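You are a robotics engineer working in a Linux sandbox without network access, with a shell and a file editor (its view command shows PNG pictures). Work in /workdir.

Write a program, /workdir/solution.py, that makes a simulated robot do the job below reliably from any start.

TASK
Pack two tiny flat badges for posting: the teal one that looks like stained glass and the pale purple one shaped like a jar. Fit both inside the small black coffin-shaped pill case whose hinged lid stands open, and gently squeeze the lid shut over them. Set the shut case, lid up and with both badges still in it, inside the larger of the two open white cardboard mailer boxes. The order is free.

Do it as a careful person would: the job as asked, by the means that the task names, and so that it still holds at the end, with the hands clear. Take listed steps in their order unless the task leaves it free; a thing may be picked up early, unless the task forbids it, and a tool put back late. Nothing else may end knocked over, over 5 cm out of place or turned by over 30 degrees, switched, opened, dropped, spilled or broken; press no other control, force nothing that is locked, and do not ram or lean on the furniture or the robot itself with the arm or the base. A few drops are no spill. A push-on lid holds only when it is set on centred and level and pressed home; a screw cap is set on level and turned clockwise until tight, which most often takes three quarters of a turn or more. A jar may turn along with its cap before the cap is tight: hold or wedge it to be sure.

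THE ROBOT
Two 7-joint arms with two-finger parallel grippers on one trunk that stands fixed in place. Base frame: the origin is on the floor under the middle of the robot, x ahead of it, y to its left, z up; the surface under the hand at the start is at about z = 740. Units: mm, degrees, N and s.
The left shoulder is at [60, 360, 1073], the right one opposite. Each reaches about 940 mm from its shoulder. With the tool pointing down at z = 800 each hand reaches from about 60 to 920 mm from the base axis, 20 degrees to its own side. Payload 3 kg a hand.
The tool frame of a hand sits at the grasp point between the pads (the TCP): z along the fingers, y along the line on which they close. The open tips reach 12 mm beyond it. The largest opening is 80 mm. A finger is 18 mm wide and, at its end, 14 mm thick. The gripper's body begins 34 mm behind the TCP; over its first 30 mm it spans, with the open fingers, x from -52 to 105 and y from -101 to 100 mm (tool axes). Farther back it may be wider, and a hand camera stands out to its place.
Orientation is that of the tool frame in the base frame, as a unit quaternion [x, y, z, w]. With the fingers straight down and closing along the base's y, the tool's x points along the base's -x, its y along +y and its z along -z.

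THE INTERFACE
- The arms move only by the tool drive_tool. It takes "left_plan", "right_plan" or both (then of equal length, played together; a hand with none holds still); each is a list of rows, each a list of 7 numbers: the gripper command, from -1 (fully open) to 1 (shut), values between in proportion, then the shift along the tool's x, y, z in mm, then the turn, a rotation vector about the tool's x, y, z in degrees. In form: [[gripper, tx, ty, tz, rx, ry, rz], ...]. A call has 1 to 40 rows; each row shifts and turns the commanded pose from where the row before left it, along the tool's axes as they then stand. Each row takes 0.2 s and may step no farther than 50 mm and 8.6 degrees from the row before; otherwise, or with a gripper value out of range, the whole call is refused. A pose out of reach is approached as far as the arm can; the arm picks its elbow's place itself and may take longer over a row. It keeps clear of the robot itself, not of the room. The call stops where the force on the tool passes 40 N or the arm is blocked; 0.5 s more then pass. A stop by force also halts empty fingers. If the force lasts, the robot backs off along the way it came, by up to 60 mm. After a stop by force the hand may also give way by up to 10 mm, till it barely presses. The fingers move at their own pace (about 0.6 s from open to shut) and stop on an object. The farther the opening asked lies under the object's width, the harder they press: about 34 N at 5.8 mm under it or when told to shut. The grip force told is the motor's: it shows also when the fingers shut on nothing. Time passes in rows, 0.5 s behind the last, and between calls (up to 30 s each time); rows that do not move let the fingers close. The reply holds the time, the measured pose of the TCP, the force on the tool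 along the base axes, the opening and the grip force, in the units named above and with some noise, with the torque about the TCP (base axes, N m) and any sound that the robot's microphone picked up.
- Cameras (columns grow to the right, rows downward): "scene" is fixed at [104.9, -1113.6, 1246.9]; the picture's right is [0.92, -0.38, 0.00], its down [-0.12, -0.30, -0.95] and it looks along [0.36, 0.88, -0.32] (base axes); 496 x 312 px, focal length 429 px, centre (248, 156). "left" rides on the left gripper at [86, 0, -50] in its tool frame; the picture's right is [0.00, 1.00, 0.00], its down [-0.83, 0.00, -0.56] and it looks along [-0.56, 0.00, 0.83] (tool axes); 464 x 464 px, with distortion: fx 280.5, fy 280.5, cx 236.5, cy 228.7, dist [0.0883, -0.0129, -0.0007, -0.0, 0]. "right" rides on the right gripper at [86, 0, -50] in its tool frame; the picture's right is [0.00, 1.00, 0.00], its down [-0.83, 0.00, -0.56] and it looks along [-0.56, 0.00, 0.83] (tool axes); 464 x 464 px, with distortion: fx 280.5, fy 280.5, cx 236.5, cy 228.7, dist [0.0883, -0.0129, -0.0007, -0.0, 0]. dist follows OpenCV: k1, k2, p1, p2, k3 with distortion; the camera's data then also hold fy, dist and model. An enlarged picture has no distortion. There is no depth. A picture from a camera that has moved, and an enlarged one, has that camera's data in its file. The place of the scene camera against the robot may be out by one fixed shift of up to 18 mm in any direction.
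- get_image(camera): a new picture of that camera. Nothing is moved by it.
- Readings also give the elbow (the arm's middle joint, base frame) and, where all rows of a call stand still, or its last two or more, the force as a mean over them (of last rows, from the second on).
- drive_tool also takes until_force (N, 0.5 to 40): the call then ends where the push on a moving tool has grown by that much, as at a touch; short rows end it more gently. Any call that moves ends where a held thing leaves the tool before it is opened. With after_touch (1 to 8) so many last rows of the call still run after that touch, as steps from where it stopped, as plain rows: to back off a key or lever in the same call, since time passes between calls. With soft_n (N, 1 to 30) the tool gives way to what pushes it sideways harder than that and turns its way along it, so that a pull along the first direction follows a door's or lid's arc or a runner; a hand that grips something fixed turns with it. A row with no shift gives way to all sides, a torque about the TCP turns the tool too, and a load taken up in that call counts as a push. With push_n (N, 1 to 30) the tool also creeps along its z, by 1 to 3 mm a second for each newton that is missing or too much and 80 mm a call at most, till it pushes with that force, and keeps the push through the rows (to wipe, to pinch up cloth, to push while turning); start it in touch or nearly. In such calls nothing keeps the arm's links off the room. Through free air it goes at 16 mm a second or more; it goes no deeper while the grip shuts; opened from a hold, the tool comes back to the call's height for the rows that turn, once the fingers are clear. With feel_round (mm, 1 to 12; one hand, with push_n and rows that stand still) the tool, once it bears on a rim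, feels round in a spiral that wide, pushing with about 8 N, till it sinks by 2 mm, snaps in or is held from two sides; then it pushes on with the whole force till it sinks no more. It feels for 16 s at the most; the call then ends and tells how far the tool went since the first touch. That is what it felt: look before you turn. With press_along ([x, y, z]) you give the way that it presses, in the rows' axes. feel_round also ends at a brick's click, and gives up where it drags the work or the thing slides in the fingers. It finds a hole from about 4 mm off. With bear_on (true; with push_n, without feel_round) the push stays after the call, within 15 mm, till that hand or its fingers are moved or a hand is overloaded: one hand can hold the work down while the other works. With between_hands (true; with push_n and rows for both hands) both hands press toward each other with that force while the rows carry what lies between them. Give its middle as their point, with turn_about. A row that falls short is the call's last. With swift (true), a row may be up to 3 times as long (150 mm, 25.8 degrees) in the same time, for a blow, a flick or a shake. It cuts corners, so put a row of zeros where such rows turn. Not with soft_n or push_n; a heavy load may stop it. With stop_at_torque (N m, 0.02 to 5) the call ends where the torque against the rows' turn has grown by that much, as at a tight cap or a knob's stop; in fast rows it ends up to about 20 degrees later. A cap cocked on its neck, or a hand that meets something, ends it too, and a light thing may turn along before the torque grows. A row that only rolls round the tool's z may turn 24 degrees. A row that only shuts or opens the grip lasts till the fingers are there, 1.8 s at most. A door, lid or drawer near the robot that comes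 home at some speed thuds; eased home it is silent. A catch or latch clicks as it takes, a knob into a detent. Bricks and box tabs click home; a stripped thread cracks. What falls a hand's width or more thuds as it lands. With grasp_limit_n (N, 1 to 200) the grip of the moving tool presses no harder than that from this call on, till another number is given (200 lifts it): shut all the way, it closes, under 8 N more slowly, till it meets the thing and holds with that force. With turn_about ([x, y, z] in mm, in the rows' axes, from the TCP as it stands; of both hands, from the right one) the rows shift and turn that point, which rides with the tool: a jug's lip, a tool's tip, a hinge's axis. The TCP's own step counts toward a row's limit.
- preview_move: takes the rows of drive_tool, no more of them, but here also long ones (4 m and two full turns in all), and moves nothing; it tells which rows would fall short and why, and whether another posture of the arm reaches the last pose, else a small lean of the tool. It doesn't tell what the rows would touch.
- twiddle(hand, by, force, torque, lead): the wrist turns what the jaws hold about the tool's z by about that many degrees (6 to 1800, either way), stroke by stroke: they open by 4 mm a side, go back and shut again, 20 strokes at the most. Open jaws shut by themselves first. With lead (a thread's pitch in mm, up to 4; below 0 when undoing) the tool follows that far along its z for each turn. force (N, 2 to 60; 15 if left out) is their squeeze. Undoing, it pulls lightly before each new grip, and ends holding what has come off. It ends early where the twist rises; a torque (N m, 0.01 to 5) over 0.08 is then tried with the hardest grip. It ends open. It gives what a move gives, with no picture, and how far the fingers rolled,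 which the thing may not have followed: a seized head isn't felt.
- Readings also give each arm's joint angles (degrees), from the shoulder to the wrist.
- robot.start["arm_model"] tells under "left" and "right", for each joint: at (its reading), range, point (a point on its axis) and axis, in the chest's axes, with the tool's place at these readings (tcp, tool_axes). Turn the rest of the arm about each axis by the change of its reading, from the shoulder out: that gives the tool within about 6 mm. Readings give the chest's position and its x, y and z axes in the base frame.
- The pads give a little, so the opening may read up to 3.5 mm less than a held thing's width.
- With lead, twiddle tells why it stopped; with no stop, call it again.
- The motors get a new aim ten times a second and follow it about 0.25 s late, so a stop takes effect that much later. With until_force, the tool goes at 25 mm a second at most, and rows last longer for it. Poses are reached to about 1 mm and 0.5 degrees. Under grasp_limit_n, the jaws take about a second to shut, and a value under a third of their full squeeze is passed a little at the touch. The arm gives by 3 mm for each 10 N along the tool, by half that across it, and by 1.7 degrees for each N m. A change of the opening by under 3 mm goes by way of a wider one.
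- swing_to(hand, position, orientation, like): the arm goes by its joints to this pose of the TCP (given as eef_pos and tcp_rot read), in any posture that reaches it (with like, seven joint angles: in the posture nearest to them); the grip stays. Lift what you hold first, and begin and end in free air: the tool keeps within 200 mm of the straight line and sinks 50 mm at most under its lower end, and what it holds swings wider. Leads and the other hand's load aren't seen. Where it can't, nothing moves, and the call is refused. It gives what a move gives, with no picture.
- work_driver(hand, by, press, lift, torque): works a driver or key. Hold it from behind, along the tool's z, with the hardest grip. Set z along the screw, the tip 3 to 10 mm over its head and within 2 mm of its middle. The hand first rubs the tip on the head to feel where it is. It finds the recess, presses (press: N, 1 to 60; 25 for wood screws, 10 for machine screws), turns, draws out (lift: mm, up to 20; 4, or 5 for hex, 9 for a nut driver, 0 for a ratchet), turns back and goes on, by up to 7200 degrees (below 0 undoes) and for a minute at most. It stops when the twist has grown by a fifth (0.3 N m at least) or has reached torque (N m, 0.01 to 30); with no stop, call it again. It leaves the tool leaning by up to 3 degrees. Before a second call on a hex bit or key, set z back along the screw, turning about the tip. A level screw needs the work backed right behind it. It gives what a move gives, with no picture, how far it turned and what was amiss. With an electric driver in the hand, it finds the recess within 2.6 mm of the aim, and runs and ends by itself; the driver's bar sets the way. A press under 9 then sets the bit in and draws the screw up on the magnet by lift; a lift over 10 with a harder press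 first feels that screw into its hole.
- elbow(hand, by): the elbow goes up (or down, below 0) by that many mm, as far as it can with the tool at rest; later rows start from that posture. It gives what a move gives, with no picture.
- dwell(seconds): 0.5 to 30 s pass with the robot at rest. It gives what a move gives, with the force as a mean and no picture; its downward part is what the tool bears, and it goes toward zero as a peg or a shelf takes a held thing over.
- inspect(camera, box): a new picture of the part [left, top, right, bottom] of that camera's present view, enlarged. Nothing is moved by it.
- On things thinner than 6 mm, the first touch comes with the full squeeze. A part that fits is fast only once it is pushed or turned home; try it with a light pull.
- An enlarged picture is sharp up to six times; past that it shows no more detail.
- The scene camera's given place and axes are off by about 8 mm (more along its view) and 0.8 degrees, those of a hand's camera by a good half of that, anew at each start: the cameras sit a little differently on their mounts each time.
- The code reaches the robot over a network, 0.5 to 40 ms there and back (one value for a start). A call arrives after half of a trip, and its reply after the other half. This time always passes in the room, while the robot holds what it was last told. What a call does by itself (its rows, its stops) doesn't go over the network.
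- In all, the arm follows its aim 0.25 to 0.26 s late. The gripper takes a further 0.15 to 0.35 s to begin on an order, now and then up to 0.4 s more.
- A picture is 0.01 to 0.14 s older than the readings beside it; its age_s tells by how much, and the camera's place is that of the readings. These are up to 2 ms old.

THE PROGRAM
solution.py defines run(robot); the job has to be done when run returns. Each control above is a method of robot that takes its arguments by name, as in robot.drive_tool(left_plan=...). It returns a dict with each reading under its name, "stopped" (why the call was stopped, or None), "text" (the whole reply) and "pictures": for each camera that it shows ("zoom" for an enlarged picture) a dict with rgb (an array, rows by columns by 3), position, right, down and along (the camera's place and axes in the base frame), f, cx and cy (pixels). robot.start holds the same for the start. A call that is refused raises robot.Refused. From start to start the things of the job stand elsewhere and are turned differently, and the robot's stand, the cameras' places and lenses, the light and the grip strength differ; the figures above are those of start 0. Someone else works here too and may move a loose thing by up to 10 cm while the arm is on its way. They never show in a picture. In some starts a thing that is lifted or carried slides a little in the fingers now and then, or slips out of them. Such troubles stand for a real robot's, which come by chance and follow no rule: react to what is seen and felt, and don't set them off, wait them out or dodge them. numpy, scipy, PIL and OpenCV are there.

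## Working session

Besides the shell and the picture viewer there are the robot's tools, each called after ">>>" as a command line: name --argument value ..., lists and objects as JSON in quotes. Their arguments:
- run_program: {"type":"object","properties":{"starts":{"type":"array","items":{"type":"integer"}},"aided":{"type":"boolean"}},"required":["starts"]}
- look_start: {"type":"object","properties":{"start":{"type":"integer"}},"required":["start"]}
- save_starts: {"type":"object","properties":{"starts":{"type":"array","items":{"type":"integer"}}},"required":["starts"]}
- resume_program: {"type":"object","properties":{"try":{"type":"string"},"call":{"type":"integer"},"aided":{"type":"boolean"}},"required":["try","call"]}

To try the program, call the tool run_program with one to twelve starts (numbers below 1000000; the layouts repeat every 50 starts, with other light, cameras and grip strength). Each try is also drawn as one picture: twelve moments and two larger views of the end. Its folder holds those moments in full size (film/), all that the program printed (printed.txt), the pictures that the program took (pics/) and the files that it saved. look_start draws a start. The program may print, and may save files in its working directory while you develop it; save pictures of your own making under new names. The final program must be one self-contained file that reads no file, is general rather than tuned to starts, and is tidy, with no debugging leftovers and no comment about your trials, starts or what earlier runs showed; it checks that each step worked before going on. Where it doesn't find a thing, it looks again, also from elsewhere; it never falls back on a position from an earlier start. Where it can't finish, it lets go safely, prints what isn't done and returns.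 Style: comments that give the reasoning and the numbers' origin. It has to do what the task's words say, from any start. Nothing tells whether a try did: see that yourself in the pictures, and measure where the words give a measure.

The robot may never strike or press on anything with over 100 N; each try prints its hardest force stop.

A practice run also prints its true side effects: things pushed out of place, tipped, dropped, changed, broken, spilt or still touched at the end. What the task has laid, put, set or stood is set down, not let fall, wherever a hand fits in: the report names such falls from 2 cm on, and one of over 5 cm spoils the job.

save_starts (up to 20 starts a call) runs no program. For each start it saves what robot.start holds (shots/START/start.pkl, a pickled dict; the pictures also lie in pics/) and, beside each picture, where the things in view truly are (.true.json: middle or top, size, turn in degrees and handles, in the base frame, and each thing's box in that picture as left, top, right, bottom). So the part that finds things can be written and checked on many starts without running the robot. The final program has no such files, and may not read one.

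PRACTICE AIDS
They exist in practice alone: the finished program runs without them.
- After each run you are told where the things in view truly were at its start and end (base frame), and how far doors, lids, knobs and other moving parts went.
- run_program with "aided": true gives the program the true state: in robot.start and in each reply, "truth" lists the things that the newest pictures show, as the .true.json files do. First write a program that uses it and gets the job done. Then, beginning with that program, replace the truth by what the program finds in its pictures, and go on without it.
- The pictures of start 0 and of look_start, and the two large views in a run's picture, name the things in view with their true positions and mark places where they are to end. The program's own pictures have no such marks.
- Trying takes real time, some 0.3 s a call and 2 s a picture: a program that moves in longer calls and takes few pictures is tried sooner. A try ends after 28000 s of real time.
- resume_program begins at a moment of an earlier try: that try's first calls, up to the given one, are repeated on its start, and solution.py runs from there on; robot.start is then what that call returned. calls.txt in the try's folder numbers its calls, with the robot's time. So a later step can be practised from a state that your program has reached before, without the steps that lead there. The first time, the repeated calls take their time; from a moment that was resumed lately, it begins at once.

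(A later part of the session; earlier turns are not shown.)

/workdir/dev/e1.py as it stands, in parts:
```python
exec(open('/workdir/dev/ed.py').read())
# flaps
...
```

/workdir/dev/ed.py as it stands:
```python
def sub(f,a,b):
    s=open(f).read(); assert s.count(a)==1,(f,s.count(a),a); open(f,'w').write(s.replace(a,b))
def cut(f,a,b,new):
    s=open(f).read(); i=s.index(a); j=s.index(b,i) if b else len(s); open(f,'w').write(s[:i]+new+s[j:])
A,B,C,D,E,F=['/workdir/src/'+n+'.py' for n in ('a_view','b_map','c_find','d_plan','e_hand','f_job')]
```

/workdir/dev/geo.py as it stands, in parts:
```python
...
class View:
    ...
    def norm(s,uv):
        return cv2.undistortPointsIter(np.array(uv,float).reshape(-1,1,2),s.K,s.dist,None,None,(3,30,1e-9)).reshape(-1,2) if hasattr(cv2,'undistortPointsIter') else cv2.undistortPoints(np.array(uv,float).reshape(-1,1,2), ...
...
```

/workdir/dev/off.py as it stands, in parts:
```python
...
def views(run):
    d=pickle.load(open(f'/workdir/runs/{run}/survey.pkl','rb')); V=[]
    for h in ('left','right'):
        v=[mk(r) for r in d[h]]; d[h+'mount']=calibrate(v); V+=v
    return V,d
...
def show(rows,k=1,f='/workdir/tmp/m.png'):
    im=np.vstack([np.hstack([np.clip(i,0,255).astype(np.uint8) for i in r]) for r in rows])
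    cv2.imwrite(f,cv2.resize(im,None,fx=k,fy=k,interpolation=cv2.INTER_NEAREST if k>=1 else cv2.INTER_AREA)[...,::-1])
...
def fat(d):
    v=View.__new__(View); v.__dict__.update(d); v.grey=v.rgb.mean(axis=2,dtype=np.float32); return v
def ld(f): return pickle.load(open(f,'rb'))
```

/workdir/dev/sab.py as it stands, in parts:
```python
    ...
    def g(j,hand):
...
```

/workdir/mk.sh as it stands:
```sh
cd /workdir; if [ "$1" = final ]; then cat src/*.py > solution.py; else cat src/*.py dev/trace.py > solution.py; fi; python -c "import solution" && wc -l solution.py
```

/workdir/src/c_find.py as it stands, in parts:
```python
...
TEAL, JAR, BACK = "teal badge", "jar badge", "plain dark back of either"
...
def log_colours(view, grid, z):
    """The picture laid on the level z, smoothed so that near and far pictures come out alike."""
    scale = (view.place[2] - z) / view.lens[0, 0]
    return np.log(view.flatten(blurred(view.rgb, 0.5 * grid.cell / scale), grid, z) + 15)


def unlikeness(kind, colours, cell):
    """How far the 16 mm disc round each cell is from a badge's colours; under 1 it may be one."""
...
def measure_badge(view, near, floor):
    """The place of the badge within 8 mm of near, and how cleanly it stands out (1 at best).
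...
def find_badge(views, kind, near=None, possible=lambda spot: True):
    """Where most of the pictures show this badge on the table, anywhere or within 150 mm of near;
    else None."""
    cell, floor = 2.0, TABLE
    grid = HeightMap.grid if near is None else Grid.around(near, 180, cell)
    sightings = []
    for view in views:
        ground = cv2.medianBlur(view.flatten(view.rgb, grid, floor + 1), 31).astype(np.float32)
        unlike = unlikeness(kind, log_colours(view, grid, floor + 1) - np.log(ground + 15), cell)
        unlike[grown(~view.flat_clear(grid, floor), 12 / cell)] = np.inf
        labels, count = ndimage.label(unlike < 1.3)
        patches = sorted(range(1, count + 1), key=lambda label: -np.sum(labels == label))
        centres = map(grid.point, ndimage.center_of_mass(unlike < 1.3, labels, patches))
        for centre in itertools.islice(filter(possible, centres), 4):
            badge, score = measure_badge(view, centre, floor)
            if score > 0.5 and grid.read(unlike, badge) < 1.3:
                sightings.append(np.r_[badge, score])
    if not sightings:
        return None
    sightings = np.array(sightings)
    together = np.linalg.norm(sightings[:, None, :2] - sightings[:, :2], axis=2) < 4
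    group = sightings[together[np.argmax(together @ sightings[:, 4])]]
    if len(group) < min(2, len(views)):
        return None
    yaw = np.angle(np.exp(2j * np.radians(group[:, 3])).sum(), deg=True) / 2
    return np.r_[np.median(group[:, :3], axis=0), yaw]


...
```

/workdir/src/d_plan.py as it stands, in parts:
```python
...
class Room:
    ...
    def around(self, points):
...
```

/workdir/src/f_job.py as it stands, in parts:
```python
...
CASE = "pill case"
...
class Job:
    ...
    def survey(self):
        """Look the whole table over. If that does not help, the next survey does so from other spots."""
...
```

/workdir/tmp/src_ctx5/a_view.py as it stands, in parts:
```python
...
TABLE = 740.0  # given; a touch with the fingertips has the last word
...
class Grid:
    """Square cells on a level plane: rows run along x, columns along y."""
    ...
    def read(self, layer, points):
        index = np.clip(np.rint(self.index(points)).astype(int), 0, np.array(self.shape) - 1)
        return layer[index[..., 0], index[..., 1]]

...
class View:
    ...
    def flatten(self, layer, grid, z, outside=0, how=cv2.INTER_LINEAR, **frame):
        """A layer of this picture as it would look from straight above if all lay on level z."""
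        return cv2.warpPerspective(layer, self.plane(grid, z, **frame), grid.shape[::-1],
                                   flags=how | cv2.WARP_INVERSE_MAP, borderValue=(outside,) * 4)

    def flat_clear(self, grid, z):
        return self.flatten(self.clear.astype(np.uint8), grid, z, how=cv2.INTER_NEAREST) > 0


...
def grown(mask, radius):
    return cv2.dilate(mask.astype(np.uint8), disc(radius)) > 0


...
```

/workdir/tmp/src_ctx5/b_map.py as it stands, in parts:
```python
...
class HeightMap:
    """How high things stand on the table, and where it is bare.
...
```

```bash
cd /workdir; ls runs/*/survey.pkl | wc -l; ls runs/*/*_survey.pkl | wc -l; ls runs/*/survey.pkl | tr '\n' ' '; ls runs/*/*_survey.pkl | tr '\n' ' '; cat > dev/b1.py <<'E'
import sys
sys.path.insert(0,'/workdir/dev')
from off import *
def sightings(views,kind):
    cell,floor=2.0,TABLE; grid=HeightMap.grid; out=[]
    for k,view in enumerate(views):
        ground = cv2.medianBlur(view.flatten(view.rgb, grid, floor + 1), 31).astype(np.float32)
        unlike = unlikeness(kind, log_colours(view, grid, floor + 1) - np.log(ground + 15), cell)
        unlike[grown(~view.flat_clear(grid, floor), 12 / cell)] = np.inf
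        labels, count = ndimage.label(unlike < 1.3)
        patches = sorted(range(1, count + 1), key=lambda label: -np.sum(labels == label))
        for c in list(map(grid.point, ndimage.center_of_mass(unlike < 1.3, labels, patches)))[:5]:
            b,s=measure_badge(view,c,floor)
            if s>0.5 and grid.read(unlike,b)<1.3: out.append(np.r_[b,s,grid.read(unlike,b)])
    return np.array(out)
fs=sorted(glob.glob('/workdir/runs/*/survey.pkl'))+sorted(glob.glob('/workdir/runs/*/*_survey.pkl'))
for f in fs[int(sys.argv[1])::2]:
    if f.endswith('/survey.pkl'):
        try: V,d=views(f.split('/')[-2])
        except Exception as e: print(f,'ERR',e); continue
    else: V=[fat(v) for v in ld(f)[0]]
    line=f[14:-4].ljust(26)
    for kind in (TEAL,JAR):
        s=sightings(V,kind); line+=' |'
        for _ in range(2):
            if len(s)==0: break
            t=np.linalg.norm(s[:,None,:2]-s[:,:2],axis=2)<4; i=np.argmax(t@s[:,4]); g=s[t[i]]
            if len(g)>=2: line+=f' n{len(g)} mx{g[:,4].max():.2f} md{np.median(g[:,4]):.2f} u{np.median(g[:,5]):.1f};'
            s=s[np.linalg.norm(s[:,:2]-s[i,:2],axis=1)>20]
    print(line,flush=True)
E
(timeout 560 python dev/b1.py 0 > tmp/b1_0.txt 2>&1 &) ; timeout 560 python dev/b1.py 1 > tmp/b1_1.txt 2>&1; sleep 5; cat tmp/b1_0.txt tmp/b1_1.txt | sort | cut -c1-150
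```

```text
14
63
runs/008_start0/survey.pkl runs/008_start12/survey.pkl runs/008_start13/survey.pkl runs/008_start16/survey.pkl runs/008_start17/survey.pkl runs/008_start2/survey.pkl runs/008_start21/survey.pkl runs/008_start29/survey.pkl runs/008_start34/survey.pkl runs/008_start39/survey.pkl runs/008_start4/survey.pkl runs/008_start9/survey.pkl runs/011_start13/survey.pkl runs/011_start5/survey.pkl runs/015_start53/048_survey.pkl runs/015_start53/120_survey.pkl runs/015_start53/168_survey.pkl runs/015_start53/216_survey.pkl runs/015_start53/264_survey.pkl runs/015_start55/048_survey.pkl runs/015_start55/119_survey.pkl runs/015_start55/167_survey.pkl runs/015_start55/215_survey.pkl runs/015_start58/048_survey.pkl runs/015_start58/121_survey.pkl runs/015_start58/169_survey.pkl runs/015_start58/217_survey.pkl runs/015_start59/048_survey.pkl runs/015_start59/140_survey.pkl runs/015_start59/188_survey.pkl runs/015_start59/236_survey.pkl runs/015_start59/284_survey.pkl runs/015_start72/048_survey.pkl runs/015_start72/133_survey.pkl runs/015_start72/181_survey.pkl runs/015_start72/229_survey.pkl runs/015_start72/277_survey.pkl runs/015_start83/048_survey.pkl runs/015_start83/116_survey.pkl runs/015_start83/164_survey.pkl runs/015_start83/212_survey.pkl runs/015_start85/048_survey.pkl runs/015_start85/120_survey.pkl runs/015_start85/168_survey.pkl runs/015_start85/216_survey.pkl runs/015_start85/264_survey.pkl runs/015_start86/048_survey.pkl runs/015_start86/297_survey.pkl runs/015_start86/345_survey.pkl runs/015_start86/393_survey.pkl runs/015_start86/441_survey.pkl runs/016_start53/048_survey.pkl runs/016_start55/048_survey.pkl runs/016_start55/227_survey.pkl runs/016_start55/292_survey.pkl runs/016_start55/340_survey.pkl runs/016_start55/388_survey.pkl runs/016_start58/048_survey.pkl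 runs/016_start59/048_survey.pkl runs/016_start72/048_survey.pkl runs/016_start85/048_survey.pkl runs/023_start103/048_survey.pkl runs/023_start105/048_survey.pkl runs/023_start122/048_survey.pkl runs/023_start135/048_survey.pkl runs/024_start118/048_survey.pkl runs/024_start118/122_survey.pkl runs/024_start118/170_survey.pkl runs/024_start118/218_survey.pkl runs/024_start118/266_survey.pkl runs/024_start125/048_survey.pkl runs/024_start125/155_survey.pkl runs/024_start125/228_survey.pkl runs/024_start125/295_survey.pkl runs/024_start125/406_survey.pkl runs/024_start125/477_survey.pkl runs/024_start125/548_survey.pkl 008_start0/survey          | n6 mx0.99 md0.96 u0.1; | n7 mx0.95 md0.94 u0.1;
008_start12/survey         | n7 mx0.98 md0.97 u0.2; n2 mx0.62 md0.57 u0.8; | n13 mx0.99 md0.97 u0.1;
008_start13/survey         | n7 mx0.99 md0.97 u0.1; n2 mx0.57 md0.54 u0.6; | n11 mx0.98 md0.95 u0.1;
008_start16/survey         | n5 mx0.99 md0.97 u0.2; n2 mx0.58 md0.57 u0.8; | n11 mx0.98 md0.94 u0.0;
008_start17/survey         | n7 mx0.98 md0.95 u0.1; | n6 mx0.98 md0.94 u0.1;
008_start2/survey          | n7 mx0.98 md0.95 u0.1; n2 mx0.72 md0.72 u1.2; | n7 mx0.95 md0.93 u0.1;
008_start21/survey         | n6 mx0.99 md0.97 u0.2; n3 mx0.56 md0.55 u0.8; | n7 mx0.96 md0.92 u0.1;
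008_start29/survey         | n7 mx0.98 md0.94 u0.2; | n11 mx0.97 md0.95 u0.1;
008_start34/survey         | n4 mx0.99 md0.97 u0.4; | n8 mx0.97 md0.95 u0.1;
008_start39/survey         | n4 mx0.98 md0.96 u0.2; | n13 mx0.96 md0.90 u0.1;
008_start4/survey          | n5 mx0.75 md0.74 u0.2; | n8 mx0.97 md0.94 u0.1;
008_start9/survey          | n5 mx0.97 md0.95 u0.1; n2 mx0.59 md0.56 u0.8; | n11 mx0.95 md0.82 u0.1;
011_start13/survey         | n7 mx0.97 md0.95 u0.1; | n14 mx0.98 md0.94 u0.1;
011_start5/survey          | n4 mx0.97 md0.96 u0.3; | n6 mx0.92 md0.89 u0.3;
015_start53/048_survey     | n8 mx0.98 md0.95 u0.1; | n5 mx0.96 md0.92 u0.1;
015_start53/120_survey     | n6 mx0.99 md0.96 u0.1; | n5 mx0.94 md0.93 u0.1;
015_start53/168_survey     | n8 mx0.98 md0.95 u0.1; | n5 mx0.96 md0.94 u0.1;
015_start53/216_survey     | n5 mx0.99 md0.95 u0.1; | n10 mx0.97 md0.92 u0.1;
015_start53/264_survey     | n6 mx0.99 md0.96 u0.1; | n5 mx0.96 md0.92 u0.1;
015_start55/048_survey     | n4 mx0.96 md0.95 u0.1; | n7 mx0.91 md0.89 u0.3;
015_start55/119_survey     | n4 mx0.97 md0.96 u0.2; | n8 mx0.89 md0.87 u0.3;
015_start55/167_survey     | n4 mx0.97 md0.95 u0.1; n2 mx0.58 md0.57 u1.0; | n9 mx0.94 md0.90 u0.4;
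015_start55/215_survey     | n4 mx0.97 md0.95 u0.1; | n7 mx0.93 md0.90 u0.3;
015_start58/048_survey     | n6 mx0.97 md0.96 u0.1; n2 mx0.71 md0.69 u1.2; | n11 mx0.95 md0.93 u0.1;
015_start58/121_survey     | n9 mx0.99 md0.95 u0.1; n4 mx0.59 md0.55 u0.7; | n12 mx0.96 md0.92 u0.1;
015_start58/169_survey     | n6 mx0.97 md0.94 u0.2; n3 mx0.56 md0.53 u0.8; | n10 mx0.96 md0.94 u0.1;
015_start58/217_survey     | n7 mx0.99 md0.96 u0.1; | n10 mx0.96 md0.93 u0.1;
015_start59/048_survey     | n5 mx0.99 md0.95 u0.3; | n11 mx0.87 md0.81 u0.3;
015_start59/140_survey     | n5 mx0.97 md0.96 u0.2; n2 mx0.62 md0.58 u1.1; | n11 mx0.98 md0.95 u0.2;
015_start59/188_survey     | n7 mx0.99 md0.96 u0.3; n2 mx0.59 md0.56 u0.8; | n5 mx0.99 md0.96 u0.2;
015_start59/236_survey     | n8 mx0.99 md0.97 u0.2; | n11 mx0.97 md0.96 u0.2;
015_start59/284_survey     | n5 mx0.98 md0.95 u0.2; n2 mx0.69 md0.63 u1.0; | n9 mx0.98 md0.95 u0.3;
015_start72/048_survey     | n6 mx0.96 md0.95 u0.4; n2 mx0.57 md0.54 u1.2; | n9 mx0.98 md0.94 u0.3;
015_start72/133_survey     | n8 mx0.96 md0.92 u0.3; | n9 mx0.98 md0.96 u0.2;
015_start72/181_survey     | n6 mx0.96 md0.93 u0.4; n2 mx0.63 md0.62 u1.0; | n11 mx0.98 md0.96 u0.2;
015_start72/229_survey     | n11 mx0.97 md0.94 u0.4; n2 mx0.61 md0.57 u1.1; | n10 mx0.97 md0.94 u0.3;
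015_start72/277_survey     | n8 mx0.96 md0.92 u0.5; | n9 mx0.98 md0.94 u0.2;
015_start83/048_survey     | n8 mx0.98 md0.96 u0.2; n3 mx0.74 md0.72 u1.2; | n10 mx0.96 md0.95 u0.2;
015_start83/116_survey     | n10 mx0.99 md0.96 u0.2; n5 mx0.77 md0.70 u1.1; | n9 mx0.98 md0.94 u0.2;
015_start83/164_survey     | n7 mx0.98 md0.95 u0.2; n2 mx0.71 md0.71 u1.1; | n10 mx0.95 md0.95 u0.2;
015_start83/212_survey     | n8 mx0.98 md0.96 u0.2; | n9 mx0.97 md0.95 u0.3;
015_start85/048_survey     | n7 mx0.98 md0.96 u0.2; | n11 mx0.99 md0.96 u0.2;
015_start85/120_survey     | n7 mx0.99 md0.97 u0.2; | n11 mx0.97 md0.94 u0.2;
015_start85/168_survey     | n10 mx0.98 md0.96 u0.2; | n8 mx0.97 md0.93 u0.2;
015_start85/216_survey     | n7 mx0.98 md0.97 u0.2; n3 mx0.68 md0.60 u1.2; | n12 mx0.98 md0.93 u0.2;
015_start85/264_survey     | n7 mx0.98 md0.96 u0.2; | n11 mx0.97 md0.93 u0.2;
015_start86/048_survey     | n11 mx0.93 md0.82 u0.2; n2 mx0.61 md0.57 u0.9; | n10 mx0.99 md0.94 u0.1;
015_start86/297_survey     | |
015_start86/345_survey     | |
015_start86/393_survey     | n2 mx0.63 md0.59 u1.1; |
015_start86/441_survey     | n2 mx0.54 md0.53 u1.0; |
016_start53/048_survey     | n8 mx0.99 md0.95 u0.1; | n5 mx0.96 md0.93 u0.1;
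016_start55/048_survey     | n4 mx0.96 md0.95 u0.1; n3 mx0.56 md0.56 u1.1; | n7 mx0.94 md0.89 u0.2;
016_start55/227_survey     | |
016_start55/292_survey     | n2 mx0.65 md0.63 u1.1; |
016_start55/340_survey     | n3 mx0.54 md0.50 u1.3; n2 mx0.58 md0.55 u1.1; |
016_start55/388_survey     | |
016_start58/048_survey     | n6 mx0.98 md0.96 u0.1; n3 mx0.85 md0.71 u1.1; | n10 mx0.96 md0.93 u0.1;
016_start59/048_survey     | n5 mx0.98 md0.95 u0.3; | n11 mx0.87 md0.79 u0.3;
016_start72/048_survey     | n6 mx0.97 md0.94 u0.4; n2 mx0.57 md0.57 u0.9; | n9 mx0.98 md0.94 u0.3;
016_start85/048_survey     | n7 mx0.99 md0.96 u0.2; | n11 mx0.97 md0.94 u0.2;
023_start103/048_survey    | n8 mx0.97 md0.96 u0.4; | n5 mx0.93 md0.87 u0.1;
023_start105/048_survey    | n4 mx0.97 md0.95 u0.3; | n8 mx0.95 md0.94 u0.2;
023_start122/048_survey    | n6 mx0.98 md0.94 u0.1; n4 mx0.73 md0.70 u1.1; | n9 mx0.98 md0.94 u0.1;
023_start135/048_survey    | n7 mx0.99 md0.95 u0.2; | n11 mx0.97 md0.91 u0.1;
024_start118/048_survey    | n6 mx0.99 md0.95 u0.1; | n7 mx0.97 md0.93 u0.1;
024_start118/122_survey    | | n7 mx0.95 md0.93 u0.1;
024_start118/170_survey    | | n8 mx0.97 md0.94 u0.1;
024_start118/218_survey    | | n8 mx0.97 md0.94 u0.1;
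024_start118/266_survey    | | n7 mx0.97 md0.94 u0.1;
024_start125/048_survey    | n6 mx0.97 md0.95 u0.2; | n7 mx0.99 md0.94 u0.1;
024_start125/155_survey    | n2 mx0.66 md0.63 u1.1; | n7 mx0.98 md0.95 u0.1;
024_start125/228_survey    | n2 mx0.55 md0.53 u0.6; |
024_start125/295_survey    | |
024_start125/406_survey    | |
024_start125/477_survey    | |
024_start125/548_survey    | |
```

```bash
cd /workdir; cp -r src tmp/src_ctx7a; python - <<'E'
exec(open('dev/ed.py').read())
sub(C,'''            badge, score = measure_badge(view, centre, floor)
            if score > 0.5 and grid.read(unlike, badge) < 1.3:
                sightings.append(np.r_[badge, score])
''','''            badge, score = measure_badge(view, centre, floor)
            # A badge mostly gets over 0.65 here, and the corners of other things 0.3.
            if (merit := score - 0.4 * grid.read(unlike, badge)) > 0.42:
                sightings.append(np.r_[badge, merit])
''')
E
cat > dev/b2.py <<'E'
import sys
sys.path.insert(0,'/workdir/dev')
from off import *
for f in sorted(glob.glob('/workdir/runs/*/*_sight.pkl')):
    s=ld(f)
    if len(s)<5 or s[0]==CASE or len(s[1])<2: continue
    name,V,near,res,truth=s; V=[fat(v) for v in V]
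    print(f[14:-10],name,'was',res if res is None else res[:2].round(),'now',*[None if (r:=find_badge(V,k,near)) is None else r[:2].round() for k in (name,BACK)],truth)
for f in ['015_start86/393','015_start86/441','016_start55/292','016_start55/340','024_start125/155','024_start125/228','016_start59/048','015_start86/048','023_start105/048']:
    V=[fat(v) for v in ld(f'/workdir/runs/{f}_survey.pkl')[0]]
    print(f,find_badge(V,TEAL),find_badge(V,JAR))
V,d=views('008_start4'); print(find_badge(V,TEAL),find_badge(V,JAR))
E
timeout 560 python dev/b2.py | cut -c1-170
```

```text
012_start2/134 jar badge was [ 405. -131.] now [ 404. -132.] None ([404.0, -130.0, 741.0], -3.0, 0, False)
012_start2/148 jar badge was [ 404. -131.] now [ 404. -131.] None ([404.0, -130.0, 741.0], -3.0, 0, False)
012_start2/162 jar badge was [ 405. -131.] now [ 404. -131.] None ([404.0, -130.0, 741.0], -3.0, 0, False)
012_start2/176 jar badge was [ 405. -130.] now [ 404. -131.] None ([404.0, -130.0, 741.0], -3.0, 0, False)
012_start2/190 jar badge was [ 405. -131.] now [ 404. -131.] None ([404.0, -130.0, 741.0], -3.0, 0, False)
012_start2/204 jar badge was [ 405. -130.] now [ 404. -131.] None ([404.0, -130.0, 741.0], -3.0, 0, False)
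012_start2/218 jar badge was [ 404. -130.] now [ 404. -131.] None ([404.0, -130.0, 741.0], -3.0, 0, False)
012_start2/232 jar badge was [ 404. -131.] now [ 404. -131.] None ([404.0, -130.0, 741.0], -3.0, 0, False)
012_start2/246 jar badge was [ 405. -131.] now [ 403. -131.] None ([404.0, -130.0, 741.0], -3.0, 0, False)
012_start2/260 jar badge was [ 405. -131.] now [ 403. -131.] None ([404.0, -130.0, 741.0], -3.0, 0, False)
012_start2/274 jar badge was [ 405. -130.] now [ 404. -131.] None ([404.0, -130.0, 741.0], -3.0, 0, False)
012_start2/288 jar badge was [ 404. -131.] now [ 403. -131.] None ([404.0, -130.0, 741.0], -3.0, 0, False)
013_start0/190 teal badge was [565. 203.] now [565. 203.] None ([565.0, 204.0, 741.0], -169.0, 0, False)
013_start13/151 jar badge was None now None None ([558.0, -28.0, 760.0], -54.0, 0, False)
013_start2/115 jar badge was [ 457. -217.] now [ 457. -217.] None ([457.0, -217.0, 741.0], 2.0, 0, False)
014_start33/094 teal badge was [ 535. -327.] now [ 535. -327.] None ([536.0, -326.0, 741.0], 18.0, 0, False)
014_start33/116 teal badge was [ 538. -331.] now [ 538. -331.] None ([539.0, -330.0, 741.0], 21.0, 0, False)
014_start33/138 teal badge was [ 548. -328.] now [ 548. -328.] None ([549.0, -327.0, 741.0], 34.0, 0, False)
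014_start33/160 teal badge was [ 551. -329.] now [ 551. -329.] None ([553.0, -328.0, 741.0], 35.0, 0, False)
014_start33/182 teal badge was [ 550. -337.] now [ 550. -337.] None ([551.0, -336.0, 741.0], 30.0, 0, False)
014_start38/062 teal badge was [ 499. -156.] now [ 499. -156.] None ([499.0, -156.0, 741.0], -112.0, 0, False)
014_start38/100 jar badge was [567.  87.] now [567.  87.] None ([567.0, 88.0, 741.0], 170.0, 0, False)
014_start5/118 jar badge was None now None None ([521.0, 105.0, 747.0], -56.0, 0, False)
014_start5/183 jar badge was None now None None ([521.0, 105.0, 747.0], -56.0, 0, False)
014_start5/248 jar badge was None now None None ([521.0, 105.0, 747.0], -56.0, 0, False)
014_start5/313 jar badge was None now None None ([521.0, 105.0, 747.0], -56.0, 0, False)
014_start5/378 jar badge was None now None None ([521.0, 105.0, 747.0], -56.0, 0, False)
014_start5/443 jar badge was None now None None ([521.0, 105.0, 747.0], -56.0, 0, False)
014_start5/508 jar badge was None now None None ([521.0, 105.0, 747.0], -56.0, 0, False)
014_start5/573 jar badge was None now None None ([521.0, 105.0, 747.0], -56.0, 0, False)
014_start5/638 jar badge was None now None None ([521.0, 105.0, 747.0], -56.0, 0, False)
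014_start5/703 jar badge was None now None None ([521.0, 105.0, 747.0], -56.0, 0, False)
014_start5/768 jar badge was None now None None ([521.0, 105.0, 747.0], -56.0, 0, False)
014_start5/833 jar badge was None now None None ([521.0, 105.0, 747.0], -56.0, 0, False)
014_start5/898 jar badge was None now None None ([521.0, 105.0, 747.0], -56.0, 0, False)
014_start5/963 jar badge was None now None None ([521.0, 105.0, 747.0], -56.0, 0, False)
015_start86/075 teal badge was [507. 116.] now [507. 116.] None ([508.0, 116.0, 741.0], 169.0, 0, False)
015_start86/093 teal badge was [573.  98.] now [573.  98.] None ([573.0, 98.0, 741.0], 169.0, 0, False)
015_start86/111 teal badge was [556. 129.] now [556. 129.] None ([557.0, 129.0, 741.0], 28.0, 0, False)
016_start55/109 jar badge was [380. -15.] now [380. -15.] None ([380.0, -14.0, 741.0], -157.0, 0, False)
016_start55/130 jar badge was [380. -15.] now [380. -15.] None ([380.0, -14.0, 741.0], -157.0, 0, False)
016_start55/179 jar badge was None now None None ([544.0, 162.0, 744.0], -11.0, 180, False)
016_start55/244 jar badge was None now None None ([544.0, 162.0, 744.0], -11.0, 180, False)
016_start58/101 jar badge was [429.  34.] now [429.  34.] None ([429.0, 33.0, 741.0], 93.0, 0, False)
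016_start72/100 teal badge was [437.  -7.] now [437.  -7.] None ([437.0, -8.0, 741.0], -162.0, 0, False)
016_start72/119 teal badge was [437.  -7.] now None None ([437.0, -8.0, 741.0], -162.0, 0, False)
016_start72/135 teal badge was [438.  -9.] now [438.  -9.] None ([437.0, -8.0, 741.0], -162.0, 0, False)
016_start72/151 teal badge was [438.  -9.] now [438.  -9.] None ([437.0, -8.0, 741.0], -162.0, 0, False)
016_start85/127 jar badge was [481.  -5.] now [481.  -5.] None ([481.0, -5.0, 741.0], -177.0, 0, False)
016_start85/143 jar badge was [481.  -5.] now [481.  -5.] None ([481.0, -5.0, 741.0], -177.0, 0, False)
016_start85/159 jar badge was [481.  -5.] now [481.  -5.] None ([481.0, -5.0, 741.0], -177.0, 0, False)
016_start85/175 jar badge was [481.  -5.] now [481.  -5.] None ([481.0, -5.0, 741.0], -177.0, 0, False)
016_start85/191 jar badge was [481.  -5.] now [481.  -5.] None ([481.0, -5.0, 741.0], -177.0, 0, False)
016_start85/207 jar badge was [481.  -5.] now [481.  -5.] None ([481.0, -5.0, 741.0], -177.0, 0, False)
016_start85/223 jar badge was [481.  -5.] now [481.  -5.] None ([481.0, -5.0, 741.0], -177.0, 0, False)
016_start85/239 jar badge was [481.  -5.] now [481.  -5.] None ([481.0, -5.0, 741.0], -177.0, 0, False)
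016_start85/255 jar badge was [481.  -5.] now [481.  -5.] None ([481.0, -5.0, 741.0], -177.0, 0, False)
016_start85/271 jar badge was [481.  -5.] now [481.  -5.] None ([481.0, -5.0, 741.0], -177.0, 0, False)
016_start85/287 jar badge was [481.  -5.] now [481.  -5.] None ([481.0, -5.0, 741.0], -177.0, 0, False)
016_start85/303 jar badge was [481.  -5.] now [481.  -5.] None ([481.0, -5.0, 741.0], -177.0, 0, False)
016_start85/319 jar badge was [481.  -5.] now [481.  -5.] None ([481.0, -5.0, 741.0], -177.0, 0, False)
016_start85/335 jar badge was [481.  -5.] now [481.  -5.] None ([481.0, -5.0, 741.0], -177.0, 0, False)
016_start85/351 jar badge was [481.  -5.] now [481.  -5.] None ([481.0, -5.0, 741.0], -177.0, 0, False)
023_start103/079 teal badge was [ 521. -339.] now [ 521. -339.] None ([522.0, -340.0, 741.0], -142.0, 0, False)
023_start103/117 jar badge was [407. -28.] now [407. -28.] [592. 114.] ([408.0, -28.0, 741.0], -65.0, 0, False)
023_start105/103 jar badge was [375. -52.] now [375. -52.] None ([375.0, -52.0, 741.0], -99.0, 0, False)
023_start122/112 teal badge was [414. -31.] now [414. -31.] None ([414.0, -32.0, 741.0], -138.0, 0, False)
023_start135/099 jar badge was [472. -49.] now [472. -49.] None ([473.0, -48.0, 741.0], 114.0, 0, False)
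024_start118/074 teal badge was None now None None ([158.0, -79.0, 55.0], 142.0, 90, False)
024_start125/074 teal badge was [ 317. -263.] now None [ 317. -263.] ([317.0, -263.0, 741.0], 36.0, 180, False)
024_start125/107 teal badge was None now None None ([604.0, 125.0, 744.0], 122.0, 180, False)
024_start125/180 jar badge was None now None None ([551.0, -201.0, 760.0], -99.0, 0, False)
015_start86/393 None None
015_start86/441 None None
016_start55/292 None None
016_start55/340 None None
024_start125/155 None [ 350.43 -107.02  740.     11.41]
024_start125/228 None None
016_start59/048 [ 402.91 -189.59  740.      1.23] [517.3  102.26 740.    55.58]
015_start86/048 [508.21 114.99 740.   -10.11] [436.85 -83.26 740.   -11.85]
023_start105/048 [ 323.72 -185.5   740.    -89.1 ] [398.73 -28.46 740.    27.1 ]
[316.46 -95.57 740.    -4.9 ] [402.27 -66.68 740.   -89.79]
```

```bash
cd /workdir; python - <<'E'
import sys
sys.path.insert(0,'/workdir/dev')
from off import *
for f,k in (('016_start72/119',TEAL),('016_start72/100',TEAL),('016_start72/135',TEAL),('024_start125/074',BACK),('023_start122/112',TEAL),('014_start33/094',TEAL)):
    name,V,near,res,truth=ld(f'/workdir/runs/{f}_sight.pkl'); V=[fat(v) for v in V]
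    out=[]
    for view in V:
        grid=Grid.around(near,180,2.0)
        ground = cv2.medianBlur(view.flatten(view.rgb, grid, 741), 31).astype(np.float32)
        unlike = unlikeness(k, log_colours(view, grid, 741) - np.log(ground + 15), 2.0)
        b,s=measure_badge(view,np.array(truth[0]),740)
        out.append((round(float(s),2),round(float(grid.read(unlike,b)),2)))
    print(f,out)
    if f.endswith('119'): show([[v.flatten(v.rgb,Grid.around(truth[0],40,0.3),741) for v in V]],1.5)
E
```

```text
016_start72/119 [(0.7, 1.74), (0.73, 0.9), (0.95, 0.07)]
016_start72/100 [(0.7, 2.08), (0.71, 1.08), (0.94, 0.07)]
016_start72/135 [(0.98, 0.41), (0.95, 0.56), (0.97, 0.36)]
024_start125/074 [(0.74, 0.46), (0.92, 0.19), (0.75, 0.17)]
023_start122/112 [(0.97, 0.16), (0.93, 0.19), (0.94, 0.14)]
014_start33/094 [(0.96, 0.17), (0.95, 0.11), (0.96, 0.17)]
```

View /workdir/tmp/m.png

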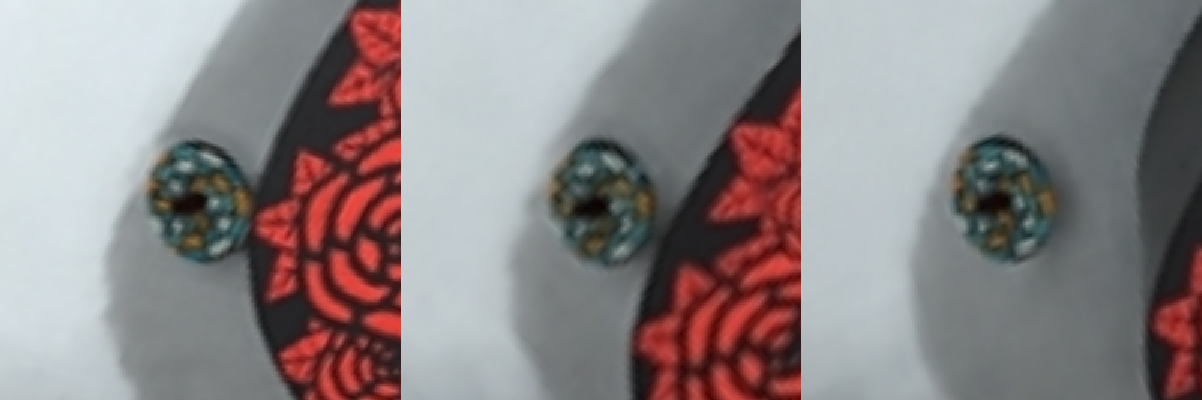

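```bash
cd /workdir; python - <<'E'
exec(open('dev/ed.py').read())
sub(C,'''    if len(group) < min(2, len(views)):
''','''    if group[:, 4].sum() < 0.84:  # two sightings, or a very clear one
''')
sub(C,'''    """Where most of the pictures show this badge on the table, anywhere or within 150 mm of near;
    else None."""''','''    """Where the pictures best show this badge on the table, anywhere or within 180 mm of near;
    else None."""''')
E
timeout 560 python dev/b2.py | cut -c1-170 | grep -v "012_\|014_start5\|016_start85" | grep -i "none None\|/119\|survey\|^0..*/... [N\[]"; sh mk.sh
```

```text
013_start13/151 jar badge was None now None None ([558.0, -28.0, 760.0], -54.0, 0, False)
016_start55/179 jar badge was None now None None ([544.0, 162.0, 744.0], -11.0, 180, False)
016_start55/244 jar badge was None now None None ([544.0, 162.0, 744.0], -11.0, 180, False)
016_start72/119 teal badge was [437.  -7.] now [436.  -8.] None ([437.0, -8.0, 741.0], -162.0, 0, False)
024_start118/074 teal badge was None now None None ([158.0, -79.0, 55.0], 142.0, 90, False)
024_start125/107 teal badge was None now None None ([604.0, 125.0, 744.0], 122.0, 180, False)
024_start125/180 jar badge was None now None None ([551.0, -201.0, 760.0], -99.0, 0, False)
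015_start86/393 None None
015_start86/441 None None
016_start55/292 None None
016_start55/340 None None
024_start125/155 None [ 350.43 -107.02  740.     11.41]
024_start125/228 None None
016_start59/048 [ 402.91 -189.59  740.      1.23] [517.3  102.26 740.    55.58]
015_start86/048 [508.21 114.99 740.   -10.11] [436.85 -83.26 740.   -11.85]
023_start105/048 [ 323.72 -185.5   740.    -89.1 ] [398.73 -28.46 740.    27.1 ]
1778 solution.py
```

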